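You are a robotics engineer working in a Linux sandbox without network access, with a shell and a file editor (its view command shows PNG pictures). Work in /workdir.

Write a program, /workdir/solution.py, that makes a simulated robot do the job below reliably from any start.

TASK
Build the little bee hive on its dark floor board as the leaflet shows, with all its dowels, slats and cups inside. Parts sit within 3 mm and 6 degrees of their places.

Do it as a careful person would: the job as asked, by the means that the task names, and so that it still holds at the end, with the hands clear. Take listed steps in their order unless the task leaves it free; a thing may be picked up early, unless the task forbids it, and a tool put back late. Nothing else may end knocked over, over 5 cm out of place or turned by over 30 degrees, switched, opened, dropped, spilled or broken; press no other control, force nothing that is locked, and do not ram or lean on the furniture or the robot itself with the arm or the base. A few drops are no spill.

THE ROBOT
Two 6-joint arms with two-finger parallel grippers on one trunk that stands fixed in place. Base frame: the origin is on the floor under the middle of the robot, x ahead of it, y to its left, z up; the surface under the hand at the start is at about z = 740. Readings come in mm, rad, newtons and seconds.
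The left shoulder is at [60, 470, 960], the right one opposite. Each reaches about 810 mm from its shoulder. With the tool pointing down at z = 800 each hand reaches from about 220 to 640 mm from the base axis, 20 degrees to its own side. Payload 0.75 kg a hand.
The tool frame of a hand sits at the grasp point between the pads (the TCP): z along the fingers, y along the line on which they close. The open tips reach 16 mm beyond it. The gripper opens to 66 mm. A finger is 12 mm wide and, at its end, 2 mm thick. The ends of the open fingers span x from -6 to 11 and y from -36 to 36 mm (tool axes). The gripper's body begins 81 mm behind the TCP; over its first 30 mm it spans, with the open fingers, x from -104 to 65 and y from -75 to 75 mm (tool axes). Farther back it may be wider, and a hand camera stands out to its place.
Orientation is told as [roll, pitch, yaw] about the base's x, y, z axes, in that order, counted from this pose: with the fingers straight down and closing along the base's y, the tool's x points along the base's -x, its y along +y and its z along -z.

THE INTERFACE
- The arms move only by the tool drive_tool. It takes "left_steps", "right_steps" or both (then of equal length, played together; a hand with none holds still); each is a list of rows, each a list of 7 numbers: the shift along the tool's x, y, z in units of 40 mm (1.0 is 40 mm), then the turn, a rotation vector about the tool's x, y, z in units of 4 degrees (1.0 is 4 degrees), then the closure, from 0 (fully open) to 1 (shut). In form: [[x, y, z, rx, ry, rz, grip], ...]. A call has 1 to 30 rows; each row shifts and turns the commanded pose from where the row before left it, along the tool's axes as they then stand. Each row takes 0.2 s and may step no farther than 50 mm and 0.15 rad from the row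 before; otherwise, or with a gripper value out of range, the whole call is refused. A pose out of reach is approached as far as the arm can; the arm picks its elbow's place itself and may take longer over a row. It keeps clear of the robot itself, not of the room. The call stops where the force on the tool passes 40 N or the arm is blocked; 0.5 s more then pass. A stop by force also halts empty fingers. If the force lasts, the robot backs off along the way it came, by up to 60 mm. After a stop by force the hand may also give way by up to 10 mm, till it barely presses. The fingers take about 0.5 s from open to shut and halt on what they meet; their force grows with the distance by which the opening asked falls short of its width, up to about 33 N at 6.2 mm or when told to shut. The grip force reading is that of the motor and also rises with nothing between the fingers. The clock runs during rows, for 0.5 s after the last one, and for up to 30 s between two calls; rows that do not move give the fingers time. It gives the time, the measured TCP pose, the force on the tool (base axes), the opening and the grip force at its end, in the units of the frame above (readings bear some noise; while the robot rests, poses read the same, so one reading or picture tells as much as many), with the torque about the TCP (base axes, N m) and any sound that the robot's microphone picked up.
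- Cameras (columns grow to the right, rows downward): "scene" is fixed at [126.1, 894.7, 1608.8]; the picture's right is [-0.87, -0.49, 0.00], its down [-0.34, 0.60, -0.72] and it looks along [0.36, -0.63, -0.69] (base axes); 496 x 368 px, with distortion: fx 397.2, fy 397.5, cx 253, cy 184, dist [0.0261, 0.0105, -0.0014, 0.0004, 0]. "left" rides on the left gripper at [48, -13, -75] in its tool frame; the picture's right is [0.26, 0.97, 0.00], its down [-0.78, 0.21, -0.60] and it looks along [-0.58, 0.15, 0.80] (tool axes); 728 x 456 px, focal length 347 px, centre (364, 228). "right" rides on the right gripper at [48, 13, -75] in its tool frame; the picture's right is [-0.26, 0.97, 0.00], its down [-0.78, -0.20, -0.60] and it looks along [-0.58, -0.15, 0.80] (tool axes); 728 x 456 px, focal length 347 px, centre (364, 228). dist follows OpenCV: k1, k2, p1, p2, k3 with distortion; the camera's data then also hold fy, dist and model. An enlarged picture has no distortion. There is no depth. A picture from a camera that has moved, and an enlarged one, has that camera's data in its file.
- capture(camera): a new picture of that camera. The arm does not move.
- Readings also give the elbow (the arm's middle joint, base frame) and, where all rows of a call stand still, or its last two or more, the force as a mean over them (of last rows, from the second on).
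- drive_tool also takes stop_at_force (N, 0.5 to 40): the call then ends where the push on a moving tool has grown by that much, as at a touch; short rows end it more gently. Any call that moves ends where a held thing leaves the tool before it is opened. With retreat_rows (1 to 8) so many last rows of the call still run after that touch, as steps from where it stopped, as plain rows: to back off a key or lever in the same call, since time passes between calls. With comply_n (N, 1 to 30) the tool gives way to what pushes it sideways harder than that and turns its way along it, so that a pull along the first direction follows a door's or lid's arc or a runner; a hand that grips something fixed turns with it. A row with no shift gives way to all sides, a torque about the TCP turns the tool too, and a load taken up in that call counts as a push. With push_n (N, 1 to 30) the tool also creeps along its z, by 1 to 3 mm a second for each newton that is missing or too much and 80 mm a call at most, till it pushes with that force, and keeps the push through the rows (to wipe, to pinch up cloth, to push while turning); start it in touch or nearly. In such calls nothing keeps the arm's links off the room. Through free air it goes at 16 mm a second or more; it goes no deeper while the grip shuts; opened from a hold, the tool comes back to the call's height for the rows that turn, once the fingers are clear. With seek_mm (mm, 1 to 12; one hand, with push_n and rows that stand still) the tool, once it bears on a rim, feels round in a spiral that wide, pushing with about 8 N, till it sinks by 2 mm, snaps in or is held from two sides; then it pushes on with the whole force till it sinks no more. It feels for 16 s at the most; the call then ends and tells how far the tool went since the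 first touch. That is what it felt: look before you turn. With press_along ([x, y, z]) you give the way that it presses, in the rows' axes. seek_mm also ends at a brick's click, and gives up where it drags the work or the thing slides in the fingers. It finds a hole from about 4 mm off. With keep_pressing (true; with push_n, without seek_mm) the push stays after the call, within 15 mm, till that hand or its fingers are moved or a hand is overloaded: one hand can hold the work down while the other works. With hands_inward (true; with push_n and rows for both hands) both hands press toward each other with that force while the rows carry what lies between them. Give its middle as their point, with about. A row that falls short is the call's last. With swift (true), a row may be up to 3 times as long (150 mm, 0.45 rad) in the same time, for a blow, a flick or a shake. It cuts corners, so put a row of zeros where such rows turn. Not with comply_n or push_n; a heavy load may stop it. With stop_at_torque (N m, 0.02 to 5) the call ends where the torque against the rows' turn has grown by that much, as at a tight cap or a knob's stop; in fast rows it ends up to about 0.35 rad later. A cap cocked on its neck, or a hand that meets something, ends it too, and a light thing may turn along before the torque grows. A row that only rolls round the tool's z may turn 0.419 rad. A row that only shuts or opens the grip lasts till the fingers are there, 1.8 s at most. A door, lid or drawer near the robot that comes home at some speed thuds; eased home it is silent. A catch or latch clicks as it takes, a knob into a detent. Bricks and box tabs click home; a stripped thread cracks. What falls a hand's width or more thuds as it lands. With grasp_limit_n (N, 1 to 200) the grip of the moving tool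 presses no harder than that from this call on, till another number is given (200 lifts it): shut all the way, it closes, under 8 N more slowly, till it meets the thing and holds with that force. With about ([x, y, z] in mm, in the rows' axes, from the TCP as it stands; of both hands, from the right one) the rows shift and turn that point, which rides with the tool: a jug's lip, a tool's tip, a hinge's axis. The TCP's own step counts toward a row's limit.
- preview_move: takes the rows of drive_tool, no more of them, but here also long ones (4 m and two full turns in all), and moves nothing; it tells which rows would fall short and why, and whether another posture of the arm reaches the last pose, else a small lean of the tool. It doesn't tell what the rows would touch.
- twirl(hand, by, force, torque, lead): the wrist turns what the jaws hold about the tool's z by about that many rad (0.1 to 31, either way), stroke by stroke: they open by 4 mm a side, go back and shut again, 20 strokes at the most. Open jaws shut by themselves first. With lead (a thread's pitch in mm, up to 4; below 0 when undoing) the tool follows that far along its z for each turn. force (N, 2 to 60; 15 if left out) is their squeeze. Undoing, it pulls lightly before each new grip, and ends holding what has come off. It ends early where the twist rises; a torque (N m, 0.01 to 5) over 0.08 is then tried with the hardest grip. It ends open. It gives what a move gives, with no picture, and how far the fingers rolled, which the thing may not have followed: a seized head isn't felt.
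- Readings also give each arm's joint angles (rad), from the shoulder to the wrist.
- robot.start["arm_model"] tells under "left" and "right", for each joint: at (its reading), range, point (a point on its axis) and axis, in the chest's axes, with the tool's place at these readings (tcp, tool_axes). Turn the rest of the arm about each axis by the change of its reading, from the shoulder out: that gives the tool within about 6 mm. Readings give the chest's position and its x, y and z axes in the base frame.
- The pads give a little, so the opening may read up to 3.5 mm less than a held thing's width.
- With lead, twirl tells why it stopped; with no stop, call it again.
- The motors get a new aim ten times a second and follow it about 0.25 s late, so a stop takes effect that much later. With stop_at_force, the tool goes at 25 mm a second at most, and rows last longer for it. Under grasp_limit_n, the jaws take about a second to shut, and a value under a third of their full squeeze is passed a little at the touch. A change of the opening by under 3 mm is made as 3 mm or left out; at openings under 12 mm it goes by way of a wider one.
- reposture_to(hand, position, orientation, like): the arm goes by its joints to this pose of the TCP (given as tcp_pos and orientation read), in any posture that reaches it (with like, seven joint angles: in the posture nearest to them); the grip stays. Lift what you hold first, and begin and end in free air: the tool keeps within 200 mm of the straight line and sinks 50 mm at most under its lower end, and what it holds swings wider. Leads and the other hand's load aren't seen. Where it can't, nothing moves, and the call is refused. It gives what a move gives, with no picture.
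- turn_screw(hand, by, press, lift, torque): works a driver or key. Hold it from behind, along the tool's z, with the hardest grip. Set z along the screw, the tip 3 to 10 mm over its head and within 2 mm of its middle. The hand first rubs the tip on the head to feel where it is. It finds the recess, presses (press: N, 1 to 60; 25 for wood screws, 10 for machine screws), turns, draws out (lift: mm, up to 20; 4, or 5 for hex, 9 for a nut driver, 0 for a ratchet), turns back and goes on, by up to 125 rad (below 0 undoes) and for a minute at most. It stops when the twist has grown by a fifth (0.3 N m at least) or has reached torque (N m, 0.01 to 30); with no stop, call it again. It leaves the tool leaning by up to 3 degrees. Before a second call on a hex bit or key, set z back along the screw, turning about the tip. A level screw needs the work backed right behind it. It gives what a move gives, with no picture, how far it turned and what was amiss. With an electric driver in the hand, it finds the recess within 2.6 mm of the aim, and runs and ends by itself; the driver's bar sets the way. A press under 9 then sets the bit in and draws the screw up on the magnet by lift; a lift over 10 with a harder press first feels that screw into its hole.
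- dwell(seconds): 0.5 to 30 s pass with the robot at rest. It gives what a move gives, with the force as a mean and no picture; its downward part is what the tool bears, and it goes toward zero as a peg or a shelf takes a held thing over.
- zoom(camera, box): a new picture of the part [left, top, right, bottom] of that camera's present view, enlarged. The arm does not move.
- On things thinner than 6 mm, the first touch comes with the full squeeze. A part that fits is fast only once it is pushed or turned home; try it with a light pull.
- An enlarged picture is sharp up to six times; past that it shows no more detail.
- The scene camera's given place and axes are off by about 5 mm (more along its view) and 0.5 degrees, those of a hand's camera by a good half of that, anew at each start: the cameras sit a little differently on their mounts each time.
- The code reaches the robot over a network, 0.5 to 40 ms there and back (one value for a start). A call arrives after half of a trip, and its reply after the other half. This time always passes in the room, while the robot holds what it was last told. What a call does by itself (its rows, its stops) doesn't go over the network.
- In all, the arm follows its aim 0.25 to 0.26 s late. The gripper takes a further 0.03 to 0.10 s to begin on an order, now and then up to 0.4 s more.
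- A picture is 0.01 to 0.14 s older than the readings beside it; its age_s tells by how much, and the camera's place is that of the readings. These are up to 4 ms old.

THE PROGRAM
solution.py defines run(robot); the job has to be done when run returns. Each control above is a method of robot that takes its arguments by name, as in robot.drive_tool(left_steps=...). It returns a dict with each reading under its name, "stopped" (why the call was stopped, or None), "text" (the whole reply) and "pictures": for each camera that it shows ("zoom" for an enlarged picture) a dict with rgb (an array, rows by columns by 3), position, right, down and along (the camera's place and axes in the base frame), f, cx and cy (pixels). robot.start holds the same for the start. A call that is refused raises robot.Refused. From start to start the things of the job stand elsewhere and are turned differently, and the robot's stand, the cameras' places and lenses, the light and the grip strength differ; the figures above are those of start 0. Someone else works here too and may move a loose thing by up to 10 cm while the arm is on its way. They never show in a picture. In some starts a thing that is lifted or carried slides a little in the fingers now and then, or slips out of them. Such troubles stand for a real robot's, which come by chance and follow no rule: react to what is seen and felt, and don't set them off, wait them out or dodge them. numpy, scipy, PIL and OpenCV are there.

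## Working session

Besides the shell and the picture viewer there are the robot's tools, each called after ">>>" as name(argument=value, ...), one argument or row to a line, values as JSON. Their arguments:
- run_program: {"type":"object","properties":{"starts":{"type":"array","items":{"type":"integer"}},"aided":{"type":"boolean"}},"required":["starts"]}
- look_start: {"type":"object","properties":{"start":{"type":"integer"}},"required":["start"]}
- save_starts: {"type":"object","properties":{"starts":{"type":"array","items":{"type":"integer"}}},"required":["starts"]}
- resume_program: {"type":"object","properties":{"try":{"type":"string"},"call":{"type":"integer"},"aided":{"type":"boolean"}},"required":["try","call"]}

Start 0 reads:
clock: 0.0
left_tcp_pos: [354.1, 222.7, 1037.2]
left_orientation: [0.012, 0.016, -0.004]
left_wrist_force: [0.3, 0.8, 0.4]
left_torque: [0.04, -0.03, -0.01]
left_finger_gap: 66.0
left_finger_force: 0.1
left_joint angles: [0.698, 0.098, 0.0, 1.525, 0.002, 1.539, 0.695]
left_elbow: [127.9, 413.0, 1253.0]
right_tcp_pos: [345.5, -65.4, 1017.2]
right_orientation: [-0.017, 0.014, 0.006]
right_wrist_force: [-0.4, 0.0, 0.4]
right_torque: [0.03, -0.02, 0.0]
right_finger_gap: 66.0
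right_finger_force: 0.1
right_joint angles: [0.956, 0.522, 0.0, 0.962, 0.002, 1.681, 0.949]
right_elbow: [176.2, -306.1, 1191.0]
chest position: [0.2, -0.0, 960.0]
chest axes: [[1.0, -0.0004, 0.0], [0.0004, 1.0, 0.0], [0.0, 0.0, 1.0]]
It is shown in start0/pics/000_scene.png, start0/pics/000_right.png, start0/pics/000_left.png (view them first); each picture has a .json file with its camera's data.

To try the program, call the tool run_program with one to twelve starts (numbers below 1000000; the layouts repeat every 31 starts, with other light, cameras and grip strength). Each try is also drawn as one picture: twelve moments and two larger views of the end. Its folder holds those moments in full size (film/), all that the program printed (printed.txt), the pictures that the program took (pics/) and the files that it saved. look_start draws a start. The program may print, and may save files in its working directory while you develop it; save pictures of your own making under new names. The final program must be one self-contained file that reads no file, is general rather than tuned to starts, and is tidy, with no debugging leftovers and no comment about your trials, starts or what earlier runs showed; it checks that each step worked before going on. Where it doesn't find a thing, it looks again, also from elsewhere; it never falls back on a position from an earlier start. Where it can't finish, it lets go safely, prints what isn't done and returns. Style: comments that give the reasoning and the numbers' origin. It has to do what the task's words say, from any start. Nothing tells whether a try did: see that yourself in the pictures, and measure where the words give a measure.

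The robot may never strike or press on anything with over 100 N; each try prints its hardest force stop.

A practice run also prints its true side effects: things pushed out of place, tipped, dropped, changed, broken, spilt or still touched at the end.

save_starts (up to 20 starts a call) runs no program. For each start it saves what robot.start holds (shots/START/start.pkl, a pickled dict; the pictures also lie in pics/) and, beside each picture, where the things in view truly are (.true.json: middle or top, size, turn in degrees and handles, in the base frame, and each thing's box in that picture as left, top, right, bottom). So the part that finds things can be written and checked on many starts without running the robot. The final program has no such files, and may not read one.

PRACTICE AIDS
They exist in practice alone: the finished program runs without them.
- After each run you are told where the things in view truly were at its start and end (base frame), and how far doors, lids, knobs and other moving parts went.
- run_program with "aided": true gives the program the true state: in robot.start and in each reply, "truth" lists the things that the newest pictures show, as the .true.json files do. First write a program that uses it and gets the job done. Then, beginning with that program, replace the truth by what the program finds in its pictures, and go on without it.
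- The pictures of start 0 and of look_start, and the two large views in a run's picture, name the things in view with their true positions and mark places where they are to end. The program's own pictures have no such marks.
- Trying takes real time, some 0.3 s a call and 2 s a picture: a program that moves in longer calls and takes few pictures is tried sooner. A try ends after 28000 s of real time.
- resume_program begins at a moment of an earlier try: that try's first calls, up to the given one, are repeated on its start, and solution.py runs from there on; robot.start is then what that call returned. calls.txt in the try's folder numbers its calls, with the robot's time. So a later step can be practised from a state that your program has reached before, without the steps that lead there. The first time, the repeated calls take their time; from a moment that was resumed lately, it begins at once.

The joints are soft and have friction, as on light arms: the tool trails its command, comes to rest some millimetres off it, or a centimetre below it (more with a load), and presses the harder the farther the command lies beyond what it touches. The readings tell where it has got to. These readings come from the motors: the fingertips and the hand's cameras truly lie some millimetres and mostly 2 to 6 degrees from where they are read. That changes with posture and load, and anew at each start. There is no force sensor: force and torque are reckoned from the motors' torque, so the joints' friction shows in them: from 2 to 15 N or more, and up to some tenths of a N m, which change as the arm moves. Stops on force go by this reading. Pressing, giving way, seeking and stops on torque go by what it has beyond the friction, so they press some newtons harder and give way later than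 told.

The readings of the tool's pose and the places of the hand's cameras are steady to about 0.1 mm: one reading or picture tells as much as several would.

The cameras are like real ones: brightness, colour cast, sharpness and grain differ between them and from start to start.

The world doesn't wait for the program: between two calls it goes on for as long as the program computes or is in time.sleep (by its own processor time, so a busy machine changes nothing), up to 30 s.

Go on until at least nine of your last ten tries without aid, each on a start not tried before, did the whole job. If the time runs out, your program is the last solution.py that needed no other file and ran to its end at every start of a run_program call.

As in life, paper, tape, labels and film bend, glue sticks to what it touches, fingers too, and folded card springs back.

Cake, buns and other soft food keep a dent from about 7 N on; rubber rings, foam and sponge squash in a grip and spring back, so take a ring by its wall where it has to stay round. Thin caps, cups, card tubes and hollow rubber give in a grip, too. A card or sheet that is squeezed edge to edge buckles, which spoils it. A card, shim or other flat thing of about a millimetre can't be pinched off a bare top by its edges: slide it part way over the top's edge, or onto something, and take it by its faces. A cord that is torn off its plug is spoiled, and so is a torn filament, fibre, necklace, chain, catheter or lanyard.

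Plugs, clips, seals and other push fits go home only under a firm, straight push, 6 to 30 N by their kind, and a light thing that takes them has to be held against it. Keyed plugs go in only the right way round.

```bash
cd /workdir; ls -laR . | head -50; cat start0/pics/*.json; nproc; free -g; python3 -c "import cv2, scipy, numpy; print(cv2.__version__, scipy.__version__, numpy.__version__)"
```

```text
.:
total 16
drwxr-xr-x  4 agent agent 4096 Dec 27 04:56 .
drwxr-xr-x 22 root  root  4096 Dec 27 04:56 ..
drwxr-xr-x  2 agent agent 4096 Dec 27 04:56 pics
drwxr-xr-x  3 agent agent 4096 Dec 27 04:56 start0

./pics:
total 8
drwxr-xr-x 2 agent agent 4096 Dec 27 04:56 .
drwxr-xr-x 4 agent agent 4096 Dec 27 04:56 ..

./start0:
total 12
drwxr-xr-x 3 agent agent 4096 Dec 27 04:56 .
drwxr-xr-x 4 agent agent 4096 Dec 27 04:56 ..
drwxr-xr-x 2 agent agent 4096 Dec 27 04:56 pics

./start0/pics:
total 1348
drwxr-xr-x 2 agent agent   4096 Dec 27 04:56 .
drwxr-xr-x 3 agent agent   4096 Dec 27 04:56 ..
-rw-r--r-- 1 agent agent    194 Jan  1  1970 000_left.json
-rw-r--r-- 1 agent agent 495319 Jan  1  1970 000_left.png
-rw-r--r-- 1 agent agent    197 Jan  1  1970 000_right.json
-rw-r--r-- 1 agent agent 520132 Jan  1  1970 000_right.png
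-rw-r--r-- 1 agent agent    275 Jan  1  1970 000_scene.json
-rw-r--r-- 1 agent agent 340896 Jan  1  1970 000_scene.png
{"position": [307.3, 209.5, 1113.2], "right": [-0.2536, 0.9672, 0.0155], "down": [0.7848, 0.1963, 0.588], "along": [0.5656, 0.1612, -0.8087], "f": 346.6, "cx": 364.0, "cy": 228.0, "age_s": 0.04}{"position": [297.0, -51.7, 1092.1], "right": [0.2502, 0.968, -0.0208], "down": [0.7837, -0.1899, 0.5914], "along": [0.5686, -0.1643, -0.8061], "f": 346.6, "cx": 364.0, "cy": 228.0, "age_s": 0.022}{"position": [126.1, 894.7, 1608.8], "right": [-0.8705, -0.4922, 0.0], "down": [-0.3394, 0.6003, -0.7241], "along": [0.3564, -0.6304, -0.6897], "f": 397.2, "cx": 253.0, "cy": 184.0, "fy": 397.5, "dist": [0.0261, 0.0105, -0.0014, 0.0004, 0], "model": "radial", "age_s": 0.049}2
               total        used        free      shared  buff/cache   available
Mem:               3           0           3           0           0           3
Swap:              0           0           0
4.12.0 1.16.1 2.3.5
```

View /workdir/start0/pics/000_scene.png

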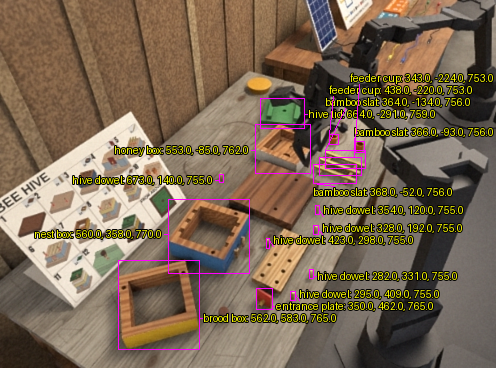

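View /workdir/start0/pics/000_right.png

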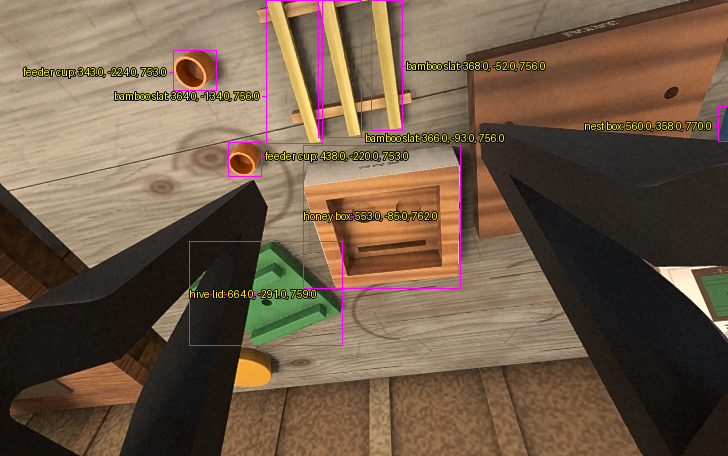

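View /workdir/start0/pics/000_left.png

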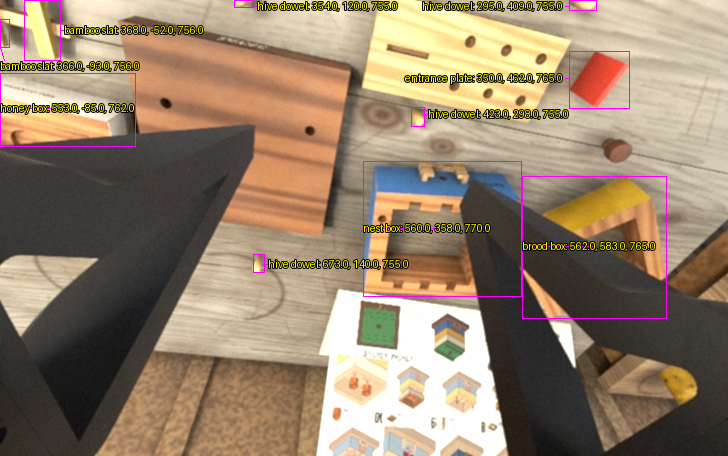

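>>> save_starts(
  starts=[0,1,2,3,4,5,6,7,8,9,10,11,12,13,14,15,16,17,18,19],
)

```text
shots/0: start.pkl, pics/000_scene.true.json, pics/000_right.true.json, pics/000_left.true.json
shots/1: start.pkl, pics/000_scene.true.json, pics/000_right.true.json, pics/000_left.true.json
shots/2: start.pkl, pics/000_scene.true.json, pics/000_right.true.json, pics/000_left.true.json
shots/3: start.pkl, pics/000_scene.true.json, pics/000_right.true.json, pics/000_left.true.json
shots/4: start.pkl, pics/000_scene.true.json, pics/000_right.true.json, pics/000_left.true.json
shots/5: start.pkl, pics/000_scene.true.json, pics/000_right.true.json, pics/000_left.true.json
shots/6: start.pkl, pics/000_scene.true.json, pics/000_right.true.json, pics/000_left.true.json
shots/7: start.pkl, pics/000_scene.true.json, pics/000_right.true.json, pics/000_left.true.json
shots/8: start.pkl, pics/000_scene.true.json, pics/000_right.true.json, pics/000_left.true.json
shots/9: start.pkl, pics/000_scene.true.json, pics/000_right.true.json, pics/000_left.true.json
shots/10: start.pkl, pics/000_scene.true.json, pics/000_right.true.json, pics/000_left.true.json
shots/11: start.pkl, pics/000_scene.true.json, pics/000_right.true.json, pics/000_left.true.json
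shots/12: start.pkl, pics/000_scene.true.json, pics/000_right.true.json, pics/000_left.true.json
shots/13: start.pkl, pics/000_scene.true.json, pics/000_right.true.json, pics/000_left.true.json
shots/14: start.pkl, pics/000_scene.true.json, pics/000_right.true.json, pics/000_left.true.json
shots/15: start.pkl, pics/000_scene.true.json, pics/000_right.true.json, pics/000_left.true.json
shots/16: start.pkl, pics/000_scene.true.json, pics/000_right.true.json, pics/000_left.true.json
shots/17: start.pkl, pics/000_scene.true.json, pics/000_right.true.json, pics/000_left.true.json
shots/18: start.pkl, pics/000_scene.true.json, pics/000_right.true.json, pics/000_left.true.json
shots/19: start.pkl, pics/000_scene.true.json, pics/000_right.true.json, pics/000_left.true.json
```

>>> look_start(
  start=1,
)

```text
clock: 0.0
left_tcp_pos: [366.3, 201.1, 980.4]
left_orientation: [0.014, 0.016, -0.006]
left_wrist_force: [0.2, -1.1, -0.1]
left_torque: [-0.01, -0.02, -0.02]
left_finger_gap: 65.9
left_finger_force: 0.1
left_joint angles: [0.721, 0.199, 0.0, 1.58, 0.0, 1.382, 0.716]
left_elbow: [149.0, 392.0, 1241.8]
right_tcp_pos: [321.1, -146.8, 1017.7]
right_orientation: [-0.018, 0.014, 0.003]
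right_wrist_force: [-0.4, -0.9, 0.4]
right_torque: [-0.01, 0.02, 0.0]
right_finger_gap: 65.9
right_finger_force: 0.1
right_joint angles: [0.892, 0.211, 0.0, 1.438, 0.0, 1.515, 0.887]
right_elbow: [136.0, -375.9, 1241.1]
chest position: [-0.0, 0.1, 959.9]
chest axes: [[1.0, -0.0004, 0.0], [0.0004, 1.0, 0.0], [0.0, 0.0, 1.0]]
pictures: runs/002_start1/pics/000_scene.png, runs/002_start1/pics/000_right.png, runs/002_start1/pics/000_left.png
```

```bash
cd /workdir; ls -R shots/0 runs; cat shots/0/pics/000_scene.true.json; echo; python3 -c "
import pickle
d=pickle.load(open('shots/0/start.pkl','rb'))
for k,v in d.items():
    if k=='pictures':
        for c,p in v.items(): print(c,{a:(b if a!='rgb' else b.shape) for a,b in p.items()})
    else: print(k,repr(v))
"
```

```text
runs:
002_start1

runs/002_start1:
pics

runs/002_start1/pics:
000_left.json
000_left.png
000_right.json
000_right.png
000_scene.json
000_scene.png

shots/0:
pics
start.pkl

shots/0/pics:
000_left.json
000_left.png
000_left.true.json
000_right.json
000_right.png
000_right.true.json
000_scene.json
000_scene.png
000_scene.true.json
{"time_s": 0.0, "things": [{"name": "nest box", "centre": [560.0, 358.0, 770.0], "size": [160.0, 170.0, 60.0], "yaw": -83.0, "tilt": 0, "foot_top_z": [740.0, 800.0], "box": [168, 199, 249, 273]}, {"name": "brood box", "centre": [562.0, 583.0, 765.0], "size": [160.0, 160.0, 50.0], "yaw": 46.0, "tilt": 0, "foot_top_z": [740.0, 790.0], "box": [118, 260, 199, 349]}, {"name": "honey box", "centre": [553.0, -85.0, 762.0], "size": [160.0, 160.0, 45.0], "yaw": -94.0, "tilt": 0, "foot_top_z": [740.0, 785.0], "box": [255, 124, 310, 173]}, {"name": "hive lid", "centre": [664.0, -291.0, 759.0], "size": [160.0, 160.0, 39.0], "yaw": 109.0, "tilt": 0, "foot_top_z": [740.0, 779.0], "box": [260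, 98, 304, 128]}, {"name": "hive dowel", "centre": [295.0, 409.0, 755.0], "size": [10.0, 10.0, 30.0], "yaw": 66.0, "tilt": 0, "foot_top_z": [740.0, 770.0], "box": [290, 291, 295, 300]}, {"name": "hive dowel", "centre": [354.0, 120.0, 755.0], "size": [10.0, 10.0, 30.0], "yaw": -124.0, "tilt": 0, "foot_top_z": [740.0, 770.0], "box": [315, 205, 319, 214]}, {"name": "hive dowel", "centre": [282.0, 331.0, 755.0], "size": [10.0, 10.0, 30.0], "yaw": 144.0, "tilt": 0, "foot_top_z": [740.0, 770.0], "box": [309, 269, 313, 278]}, {"name": "hive dowel", "centre": [328.0, 192.0, 755.0], "size": [10.0, 10.0, 30.0], "yaw": 146.0, "tilt": 0, "foot_top_z": [740.0, 770.0], "box": [313, 225, 318, 234]}, {"name": "hive dowel", "centre": [673.0, 140.0, 755.0], "size": [10.0, 10.0, 30.0], "yaw": 144.0, "tilt": 0, "foot_top_z": [740.0, 770.0], "box": [219, 174, 223, 182]}, {"name": "hive dowel", "centre": [423.0, 298.0, 755.0], "size": [10.0, 10.0, 30.0], "yaw": -6.0, "tilt": 0, "foot_top_z": [740.0, 770.0], "box": [266, 238, 269, 248]}, {"name": "entrance plate", "centre": [350.0, 462.0, 765.0], "size": [40.0, 20.0, 50.0], "yaw": 173.0, "tilt": 0, "foot_top_z": [740.0, 790.0], "box": [256, 288, 272, 309]}, {"name": "bamboo slat", "centre": [368.0, -52.0, 756.0], "size": [12.0, 140.0, 8.0], "yaw": -93.0, "tilt": 0, "foot_top_z": [752.0, 760.0], "box": [313, 164, 356, 183]}, {"name": "bamboo slat", "centre": [366.0, -93.0, 756.0], "size": [12.0, 140.0, 8.0], "yaw": -93.0, "tilt": 0, "foot_top_z": [752.0, 760.0], "box": [319, 157, 361, 175]}, {"name": "bamboo slat", "centre": [364.0, -134.0, 756.0], "size": [12.0, 140.0, 8.0], "yaw": -93.0, "tilt": 0, "foot_top_z": [752.0, 760.0], "box": [325, 150, 365, 168]}, {"name": "feeder cup", "centre": [438.0, -220.0, 753.0], "size": [28.0, 28.0, 26.0], "yaw":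 -124.0, "tilt": 0, "foot_top_z": [740.0, 766.0], "box": [329, 134, 338, 144]}, {"name": "feeder cup", "centre": [343.0, -224.0, 753.0], "size": [28.0, 28.0, 26.0], "yaw": 143.0, "tilt": 0, "foot_top_z": [740.0, 766.0], "box": [355, 141, 364, 152]}]}
stopped None
text 'clock: 0.0\nleft_tcp_pos: [354.1, 222.7, 1037.2]\nleft_orientation: [0.012, 0.016, -0.004]\nleft_wrist_force: [0.3, 0.8, 0.4]\nleft_torque: [0.04, -0.03, -0.01]\nleft_finger_gap: 66.0\nleft_finger_force: 0.1\nleft_joint angles: [0.698, 0.098, 0.0, 1.525, 0.002, 1.539, 0.695]\nleft_elbow: [127.9, 413.0, 1253.0]\nright_tcp_pos: [345.5, -65.4, 1017.2]\nright_orientation: [-0.017, 0.014, 0.006]\nright_wrist_force: [-0.4, 0.0, 0.4]\nright_torque: [0.03, -0.02, 0.0]\nright_finger_gap: 66.0\nright_finger_force: 0.1\nright_joint angles: [0.956, 0.522, 0.0, 0.962, 0.002, 1.681, 0.949]\nright_elbow: [176.2, -306.1, 1191.0]\nchest position: [0.2, -0.0, 960.0]\nchest axes: [[1.0, -0.0004, 0.0], [0.0004, 1.0, 0.0], [0.0, 0.0, 1.0]]'
clock 0.0
left_tcp_pos [354.1, 222.7, 1037.2]
left_orientation [0.012, 0.016, -0.004]
left_wrist_force [0.3, 0.8, 0.4]
left_torque [0.04, -0.03, -0.01]
left_finger_gap 66.0
left_finger_force 0.1
left_joint angles [0.698, 0.098, 0.0, 1.525, 0.002, 1.539, 0.695]
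left_elbow [127.9, 413.0, 1253.0]
right_tcp_pos [345.5, -65.4, 1017.2]
right_orientation [-0.017, 0.014, 0.006]
right_wrist_force [-0.4, 0.0, 0.4]
right_torque [0.03, -0.02, 0.0]
right_finger_gap 66.0
right_finger_force 0.1
right_joint angles [0.956, 0.522, 0.0, 0.962, 0.002, 1.681, 0.949]
right_elbow [176.2, -306.1, 1191.0]
chest position [0.2, -0.0, 960.0]
chest axes [[1.0, -0.0004, 0.0], [0.0004, 1.0, 0.0], [0.0, 0.0, 1.0]]
scene {'position': array([ 126.1,  894.7, 1608.8]), 'right': array([-0.8705, -0.4922,  0.    ]), 'down': array([-0.3394,  0.6003, -0.7241]), 'along': array([ 0.3564, -0.6304, -0.6897]), 'f': 397.2, 'cx': 253.0, 'cy': 184.0, 'fy': 397.5, 'dist': array([ 0.0261,  0.0105, -0.0014,  0.0004,  0.    ]), 'model': 'radial', 'age_s': 0.049, 'rgb': (368, 496, 3)}
right {'position': array([ 297. ,  -51.7, 1092.1]), 'right': array([ 0.2502,  0.968 , -0.0208]), 'down': array([ 0.7837, -0.1899,  0.5914]), 'along': array([ 0.5686, -0.1643, -0.8061]), 'f': 346.6, 'cx': 364.0, 'cy': 228.0, 'age_s': 0.022, 'rgb': (456, 728, 3)}
left {'position': array([ 307.3,  209.5, 1113.2]), 'right': array([-0.2536,  0.9672,  0.0155]), 'down': array([0.7848, 0.1963, 0.588 ]), 'along': array([ 0.5656,  0.1612, -0.8087]), 'f': 346.6, 'cx': 364.0, 'cy': 228.0, 'age_s': 0.04, 'rgb': (456, 728, 3)}
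arm_model {'left': {'at': [0.69883, 0.09791, 0.0, 1.52594, 0.00105, 1.53921, 0.69551], 'range': [[-3.05433, 3.05433], [-1.81514, 1.22173], [0.0, 0.0], [0.03491, 3.10669], [-3.05433, 3.05433], [-1.8326, 2.19911], [-3.05433, 3.05433]], 'point': [[60.0, 470.0, -48.0], [60.0, 470.0, 0.0], [60.0, 470.0, 0.0], [127.8, 413.0, 292.7], [280.7, 284.5, 282.1], [357.2, 220.3, 276.8], [355.4, 221.6, 172.1]], 'axis': [[0.0, 0.0, -1.0], [0.6433, 0.7656, 0.0], [0.0, 0.0, 0.0], [0.6433, 0.7656, 0.0], [-0.7645, 0.6424, 0.0531], [0.6433, 0.7656, -0.001], [0.0171, -0.0131, 0.9998]], 'slides': [False, False, False, False, False, False, False], 'tcp': [353.8, 222.9, 77.1], 'tool_axes': [[-0.9999, 0.0024, 0.0163], [0.0026, 0.9999, 0.013], [-0.0163, 0.0131, -0.9998]]}, 'right': {'at': [0.95609, 0.52098, 0.0, 0.96203, 0.00105, 1.68128, 0.94946], 'range': [[-3.05433, 3.05433], [-1.81514, 1.22173], [0.0, 0.0], [0.03491, 3.10669], [-3.05433, 3.05433], [-1.8326, 2.19911], [-3.05433, 3.05433]], 'point': [[60.0, -470.0, -48.1], [60.0, -470.0, 0.0], [60.0, -470.0, 0.0], [175.9, -305.8, 230.6], [290.8, -143.0, 248.1], [348.2, -61.7, 256.9], [346.8, -63.5, 152.1]], 'axis': [[0.0, 0.0, 1.0], [-0.817, 0.5767, 0.0], [0.0, 0.0, 0.0], [-0.817, 0.5767, 0.0], [0.5745, 0.8138, 0.0877], [-0.817, 0.5766, 0.001], [-0.014, -0.018, -0.9997]], 'slides': [False, False, False, False, False, False, False], 'tcp': [345.5, -65.3, 57.2], 'tool_axes': [[-0.9999, -0.0059, 0.0133], [-0.0061, 0.9998, -0.0179], [-0.0132, -0.018, -0.9998]]}}
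```

View /workdir/runs/002_start1/pics/000_scene.png

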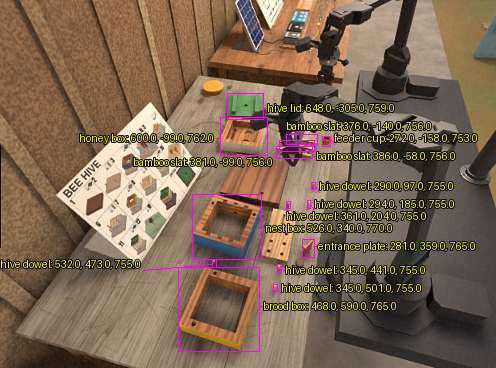

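```bash
cd /workdir; cat > solution.py <<'EOF'
import numpy as np
def run(robot):
    r=robot.zoom(camera="scene", box=[0,100,200,300])
    print(r['text'])
    print({k:(v if k!='rgb' else v.shape) for k,v in r['pictures']['zoom'].items()})
    robot.zoom(camera="scene", box=[0,150,100,250])
    robot.zoom(camera="scene", box=[80,110,180,210])
    robot.zoom(camera="scene", box=[40,190,140,290])
    robot.zoom(camera="scene", box=[150,180,290,300])
    robot.zoom(camera="scene", box=[230,80,370,200])
    robot.zoom(camera="left", box=[300,280,560,456])
    robot.zoom(camera="left", box=[340,140,540,310])
    robot.zoom(camera="left", box=[340,0,660,170])
    robot.zoom(camera="right", box=[280,130,480,300])
    robot.zoom(camera="right", box=[180,220,380,370])
    robot.zoom(camera="right", box=[160,0,420,190])
    robot.zoom(camera="left", box=[110,0,370,240])
EOF
```

```text
(no output)
```

>>> run_program(
  starts=[0],
  aided=true,
)

```text
start 0: the program ran to its end; ended at 0 s after 13 calls; force stops 0; side effects: none; picture: runs/003_start0/film.png
truly, at the start (base frame, mm): nest box middle [560.0, 358.0, 770.0], turned -83.0 degrees; brood box middle [562.0, 583.0, 765.0], turned 46.0 degrees; honey box middle [553.0, -85.0, 762.0], turned -94.0 degrees; hive lid middle [664.0, -291.0, 759.0], turned 109.0 degrees; hive dowel middle [295.0, 409.0, 755.0], turned 66.0 degrees; hive dowel middle [354.0, 120.0, 755.0], turned -124.0 degrees; hive dowel middle [282.0, 331.0, 755.0], turned 144.0 degrees; hive dowel middle [328.0, 192.0, 755.0], turned 146.0 degrees; hive dowel middle [673.0, 140.0, 755.0], turned 144.0 degrees; hive dowel middle [423.0, 298.0, 755.0], turned -6.0 degrees; entrance plate middle [350.0, 462.0, 765.0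], turned 173.0 degrees; bamboo slat middle [368.0, -52.0, 756.0], turned -93.0 degrees; bamboo slat middle [366.0, -93.0, 756.0], turned -93.0 degrees; bamboo slat middle [364.0, -134.0, 756.0], turned -93.0 degrees; feeder cup middle [438.0, -220.0, 753.0], turned -124.0 degrees; feeder cup middle [343.0, -224.0, 753.0], turned 143.0 degrees
truly, at the end (base frame, mm): nest box middle [560.0, 358.0, 770.0], turned -83.0 degrees; brood box middle [562.0, 583.0, 765.0], turned 46.0 degrees; honey box middle [553.0, -85.0, 762.0], turned -94.0 degrees; hive lid middle [664.0, -291.0, 759.0], turned 109.0 degrees; hive dowel middle [295.0, 409.0, 755.0], turned 66.0 degrees; hive dowel middle [354.0, 120.0, 755.0], turned -124.0 degrees; hive dowel middle [282.0, 331.0, 755.0], turned 144.0 degrees; hive dowel middle [328.0, 192.0, 755.0], turned 146.0 degrees; hive dowel middle [673.0, 140.0, 755.0], turned 144.0 degrees; hive dowel middle [423.0, 298.0, 755.0], turned -6.0 degrees; entrance plate middle [350.0, 462.0, 765.0], turned 173.0 degrees; bamboo slat middle [368.0, -52.0, 756.0], turned -93.0 degrees; bamboo slat middle [366.0, -93.0, 756.0], turned -93.0 degrees; bamboo slat middle [364.0, -134.0, 756.0], turned -93.0 degrees; feeder cup middle [438.0, -220.0, 753.0], turned -124.0 degrees; feeder cup middle [343.0, -224.0, 753.0], turned 143.0 degrees
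1.85 times; it has an f, cx and cy of its own
{'position': array([ 126.1,  894.7, 1608.8]), 'right': array([-0.8705, -0.4922,  0.    ]), 'down': array([-0.3394,  0.6003, -0.7241]), 'along': array([ 0.3564, -0.6304, -0.6897]), 'f': 734.5, 'cx': 463.7, 'cy': 154.7, 'age_s': 0.046, 'rgb': (369, 496, 3)}
```

```bash
cd /workdir; ls -R runs/003_start0; cat runs/003_start0/calls.txt
```

```text
runs/003_start0:
calls.txt
film
film.png
pics
printed.txt
solution.py

runs/003_start0/film:
00_0s.png
01_0s.png
02_0s.png
03_0s.png
04_0s.png
05_0s.png
06_0s.png
07_0s.png
08_0s.png
09_0s.png
10_0s.png
11_0s.png

runs/003_start0/pics:
000_left.json
000_left.png
000_right.json
000_right.png
000_scene.json
000_scene.png
001_zoom.json
001_zoom.png
002_zoom.json
002_zoom.png
003_zoom.json
003_zoom.png
004_zoom.json
004_zoom.png
005_zoom.json
005_zoom.png
006_zoom.json
006_zoom.png
007_zoom.json
007_zoom.png
008_zoom.json
008_zoom.png
009_zoom.json
009_zoom.png
010_zoom.json
010_zoom.png
011_zoom.json
011_zoom.png
012_zoom.json
012_zoom.png
013_zoom.json
013_zoom.png
1 0.0 s zoom
2 0.1 s zoom
3 0.1 s zoom
4 0.1 s zoom
5 0.1 s zoom
6 0.2 s zoom
7 0.2 s zoom
8 0.2 s zoom
9 0.2 s zoom
10 0.3 s zoom
11 0.3 s zoom
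12 0.3 s zoom
13 0.4 s zoom
```

View /workdir/runs/003_start0/film.png

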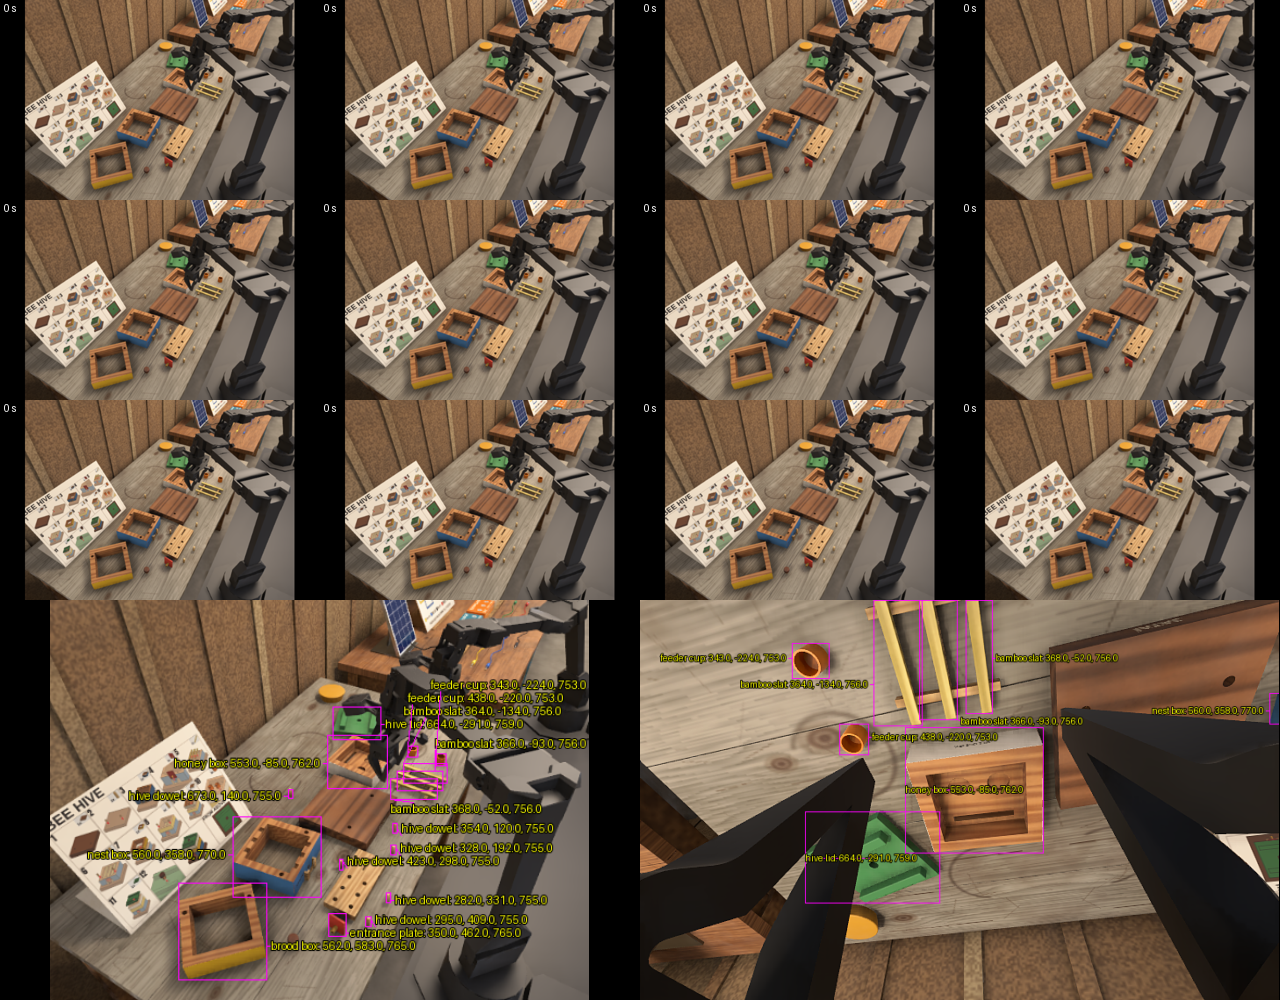

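```bash
cd /workdir; mkdir -p tools view; cat > tools/mont.py <<'EOF'
import sys, cv2, numpy as np
def mont(files, out, cols=2, scale=1.0, label=True):
    ims=[]
    for f in files:
        im=cv2.imread(f) if isinstance(f,str) else f
        if scale!=1: im=cv2.resize(im,None,fx=scale,fy=scale,interpolation=cv2.INTER_AREA if scale<1 else cv2.INTER_CUBIC)
        im=im.copy()
        if label and isinstance(f,str): cv2.putText(im,'/'.join(f.split('/')[-3::2])[-30:],(3,12),0,0.4,(0,255,255),1)
        ims.append(im)
    h=max(i.shape[0] for i in ims); w=max(i.shape[1] for i in ims)
    rows=(len(ims)+cols-1)//cols
    M=np.zeros((rows*h,cols*w,3),np.uint8)
    for k,i in enumerate(ims):
        r,c=divmod(k,cols); M[r*h:r*h+i.shape[0],c*w:c*w+i.shape[1]]=i
    cv2.imwrite(out,M)
if __name__=='__main__':
    mont(sys.argv[4:],sys.argv[1],int(sys.argv[2]),float(sys.argv[3]))
EOF
p=runs/003_start0/pics; python3 tools/mont.py view/a.png 2 1.5 $p/001_zoom.png $p/002_zoom.png $p/003_zoom.png $p/004_zoom.png;  python3 tools/mont.py view/b.png 2 1 $p/00[789]_zoom.png $p/01[012]_zoom.png
```

```text
(no output)
```

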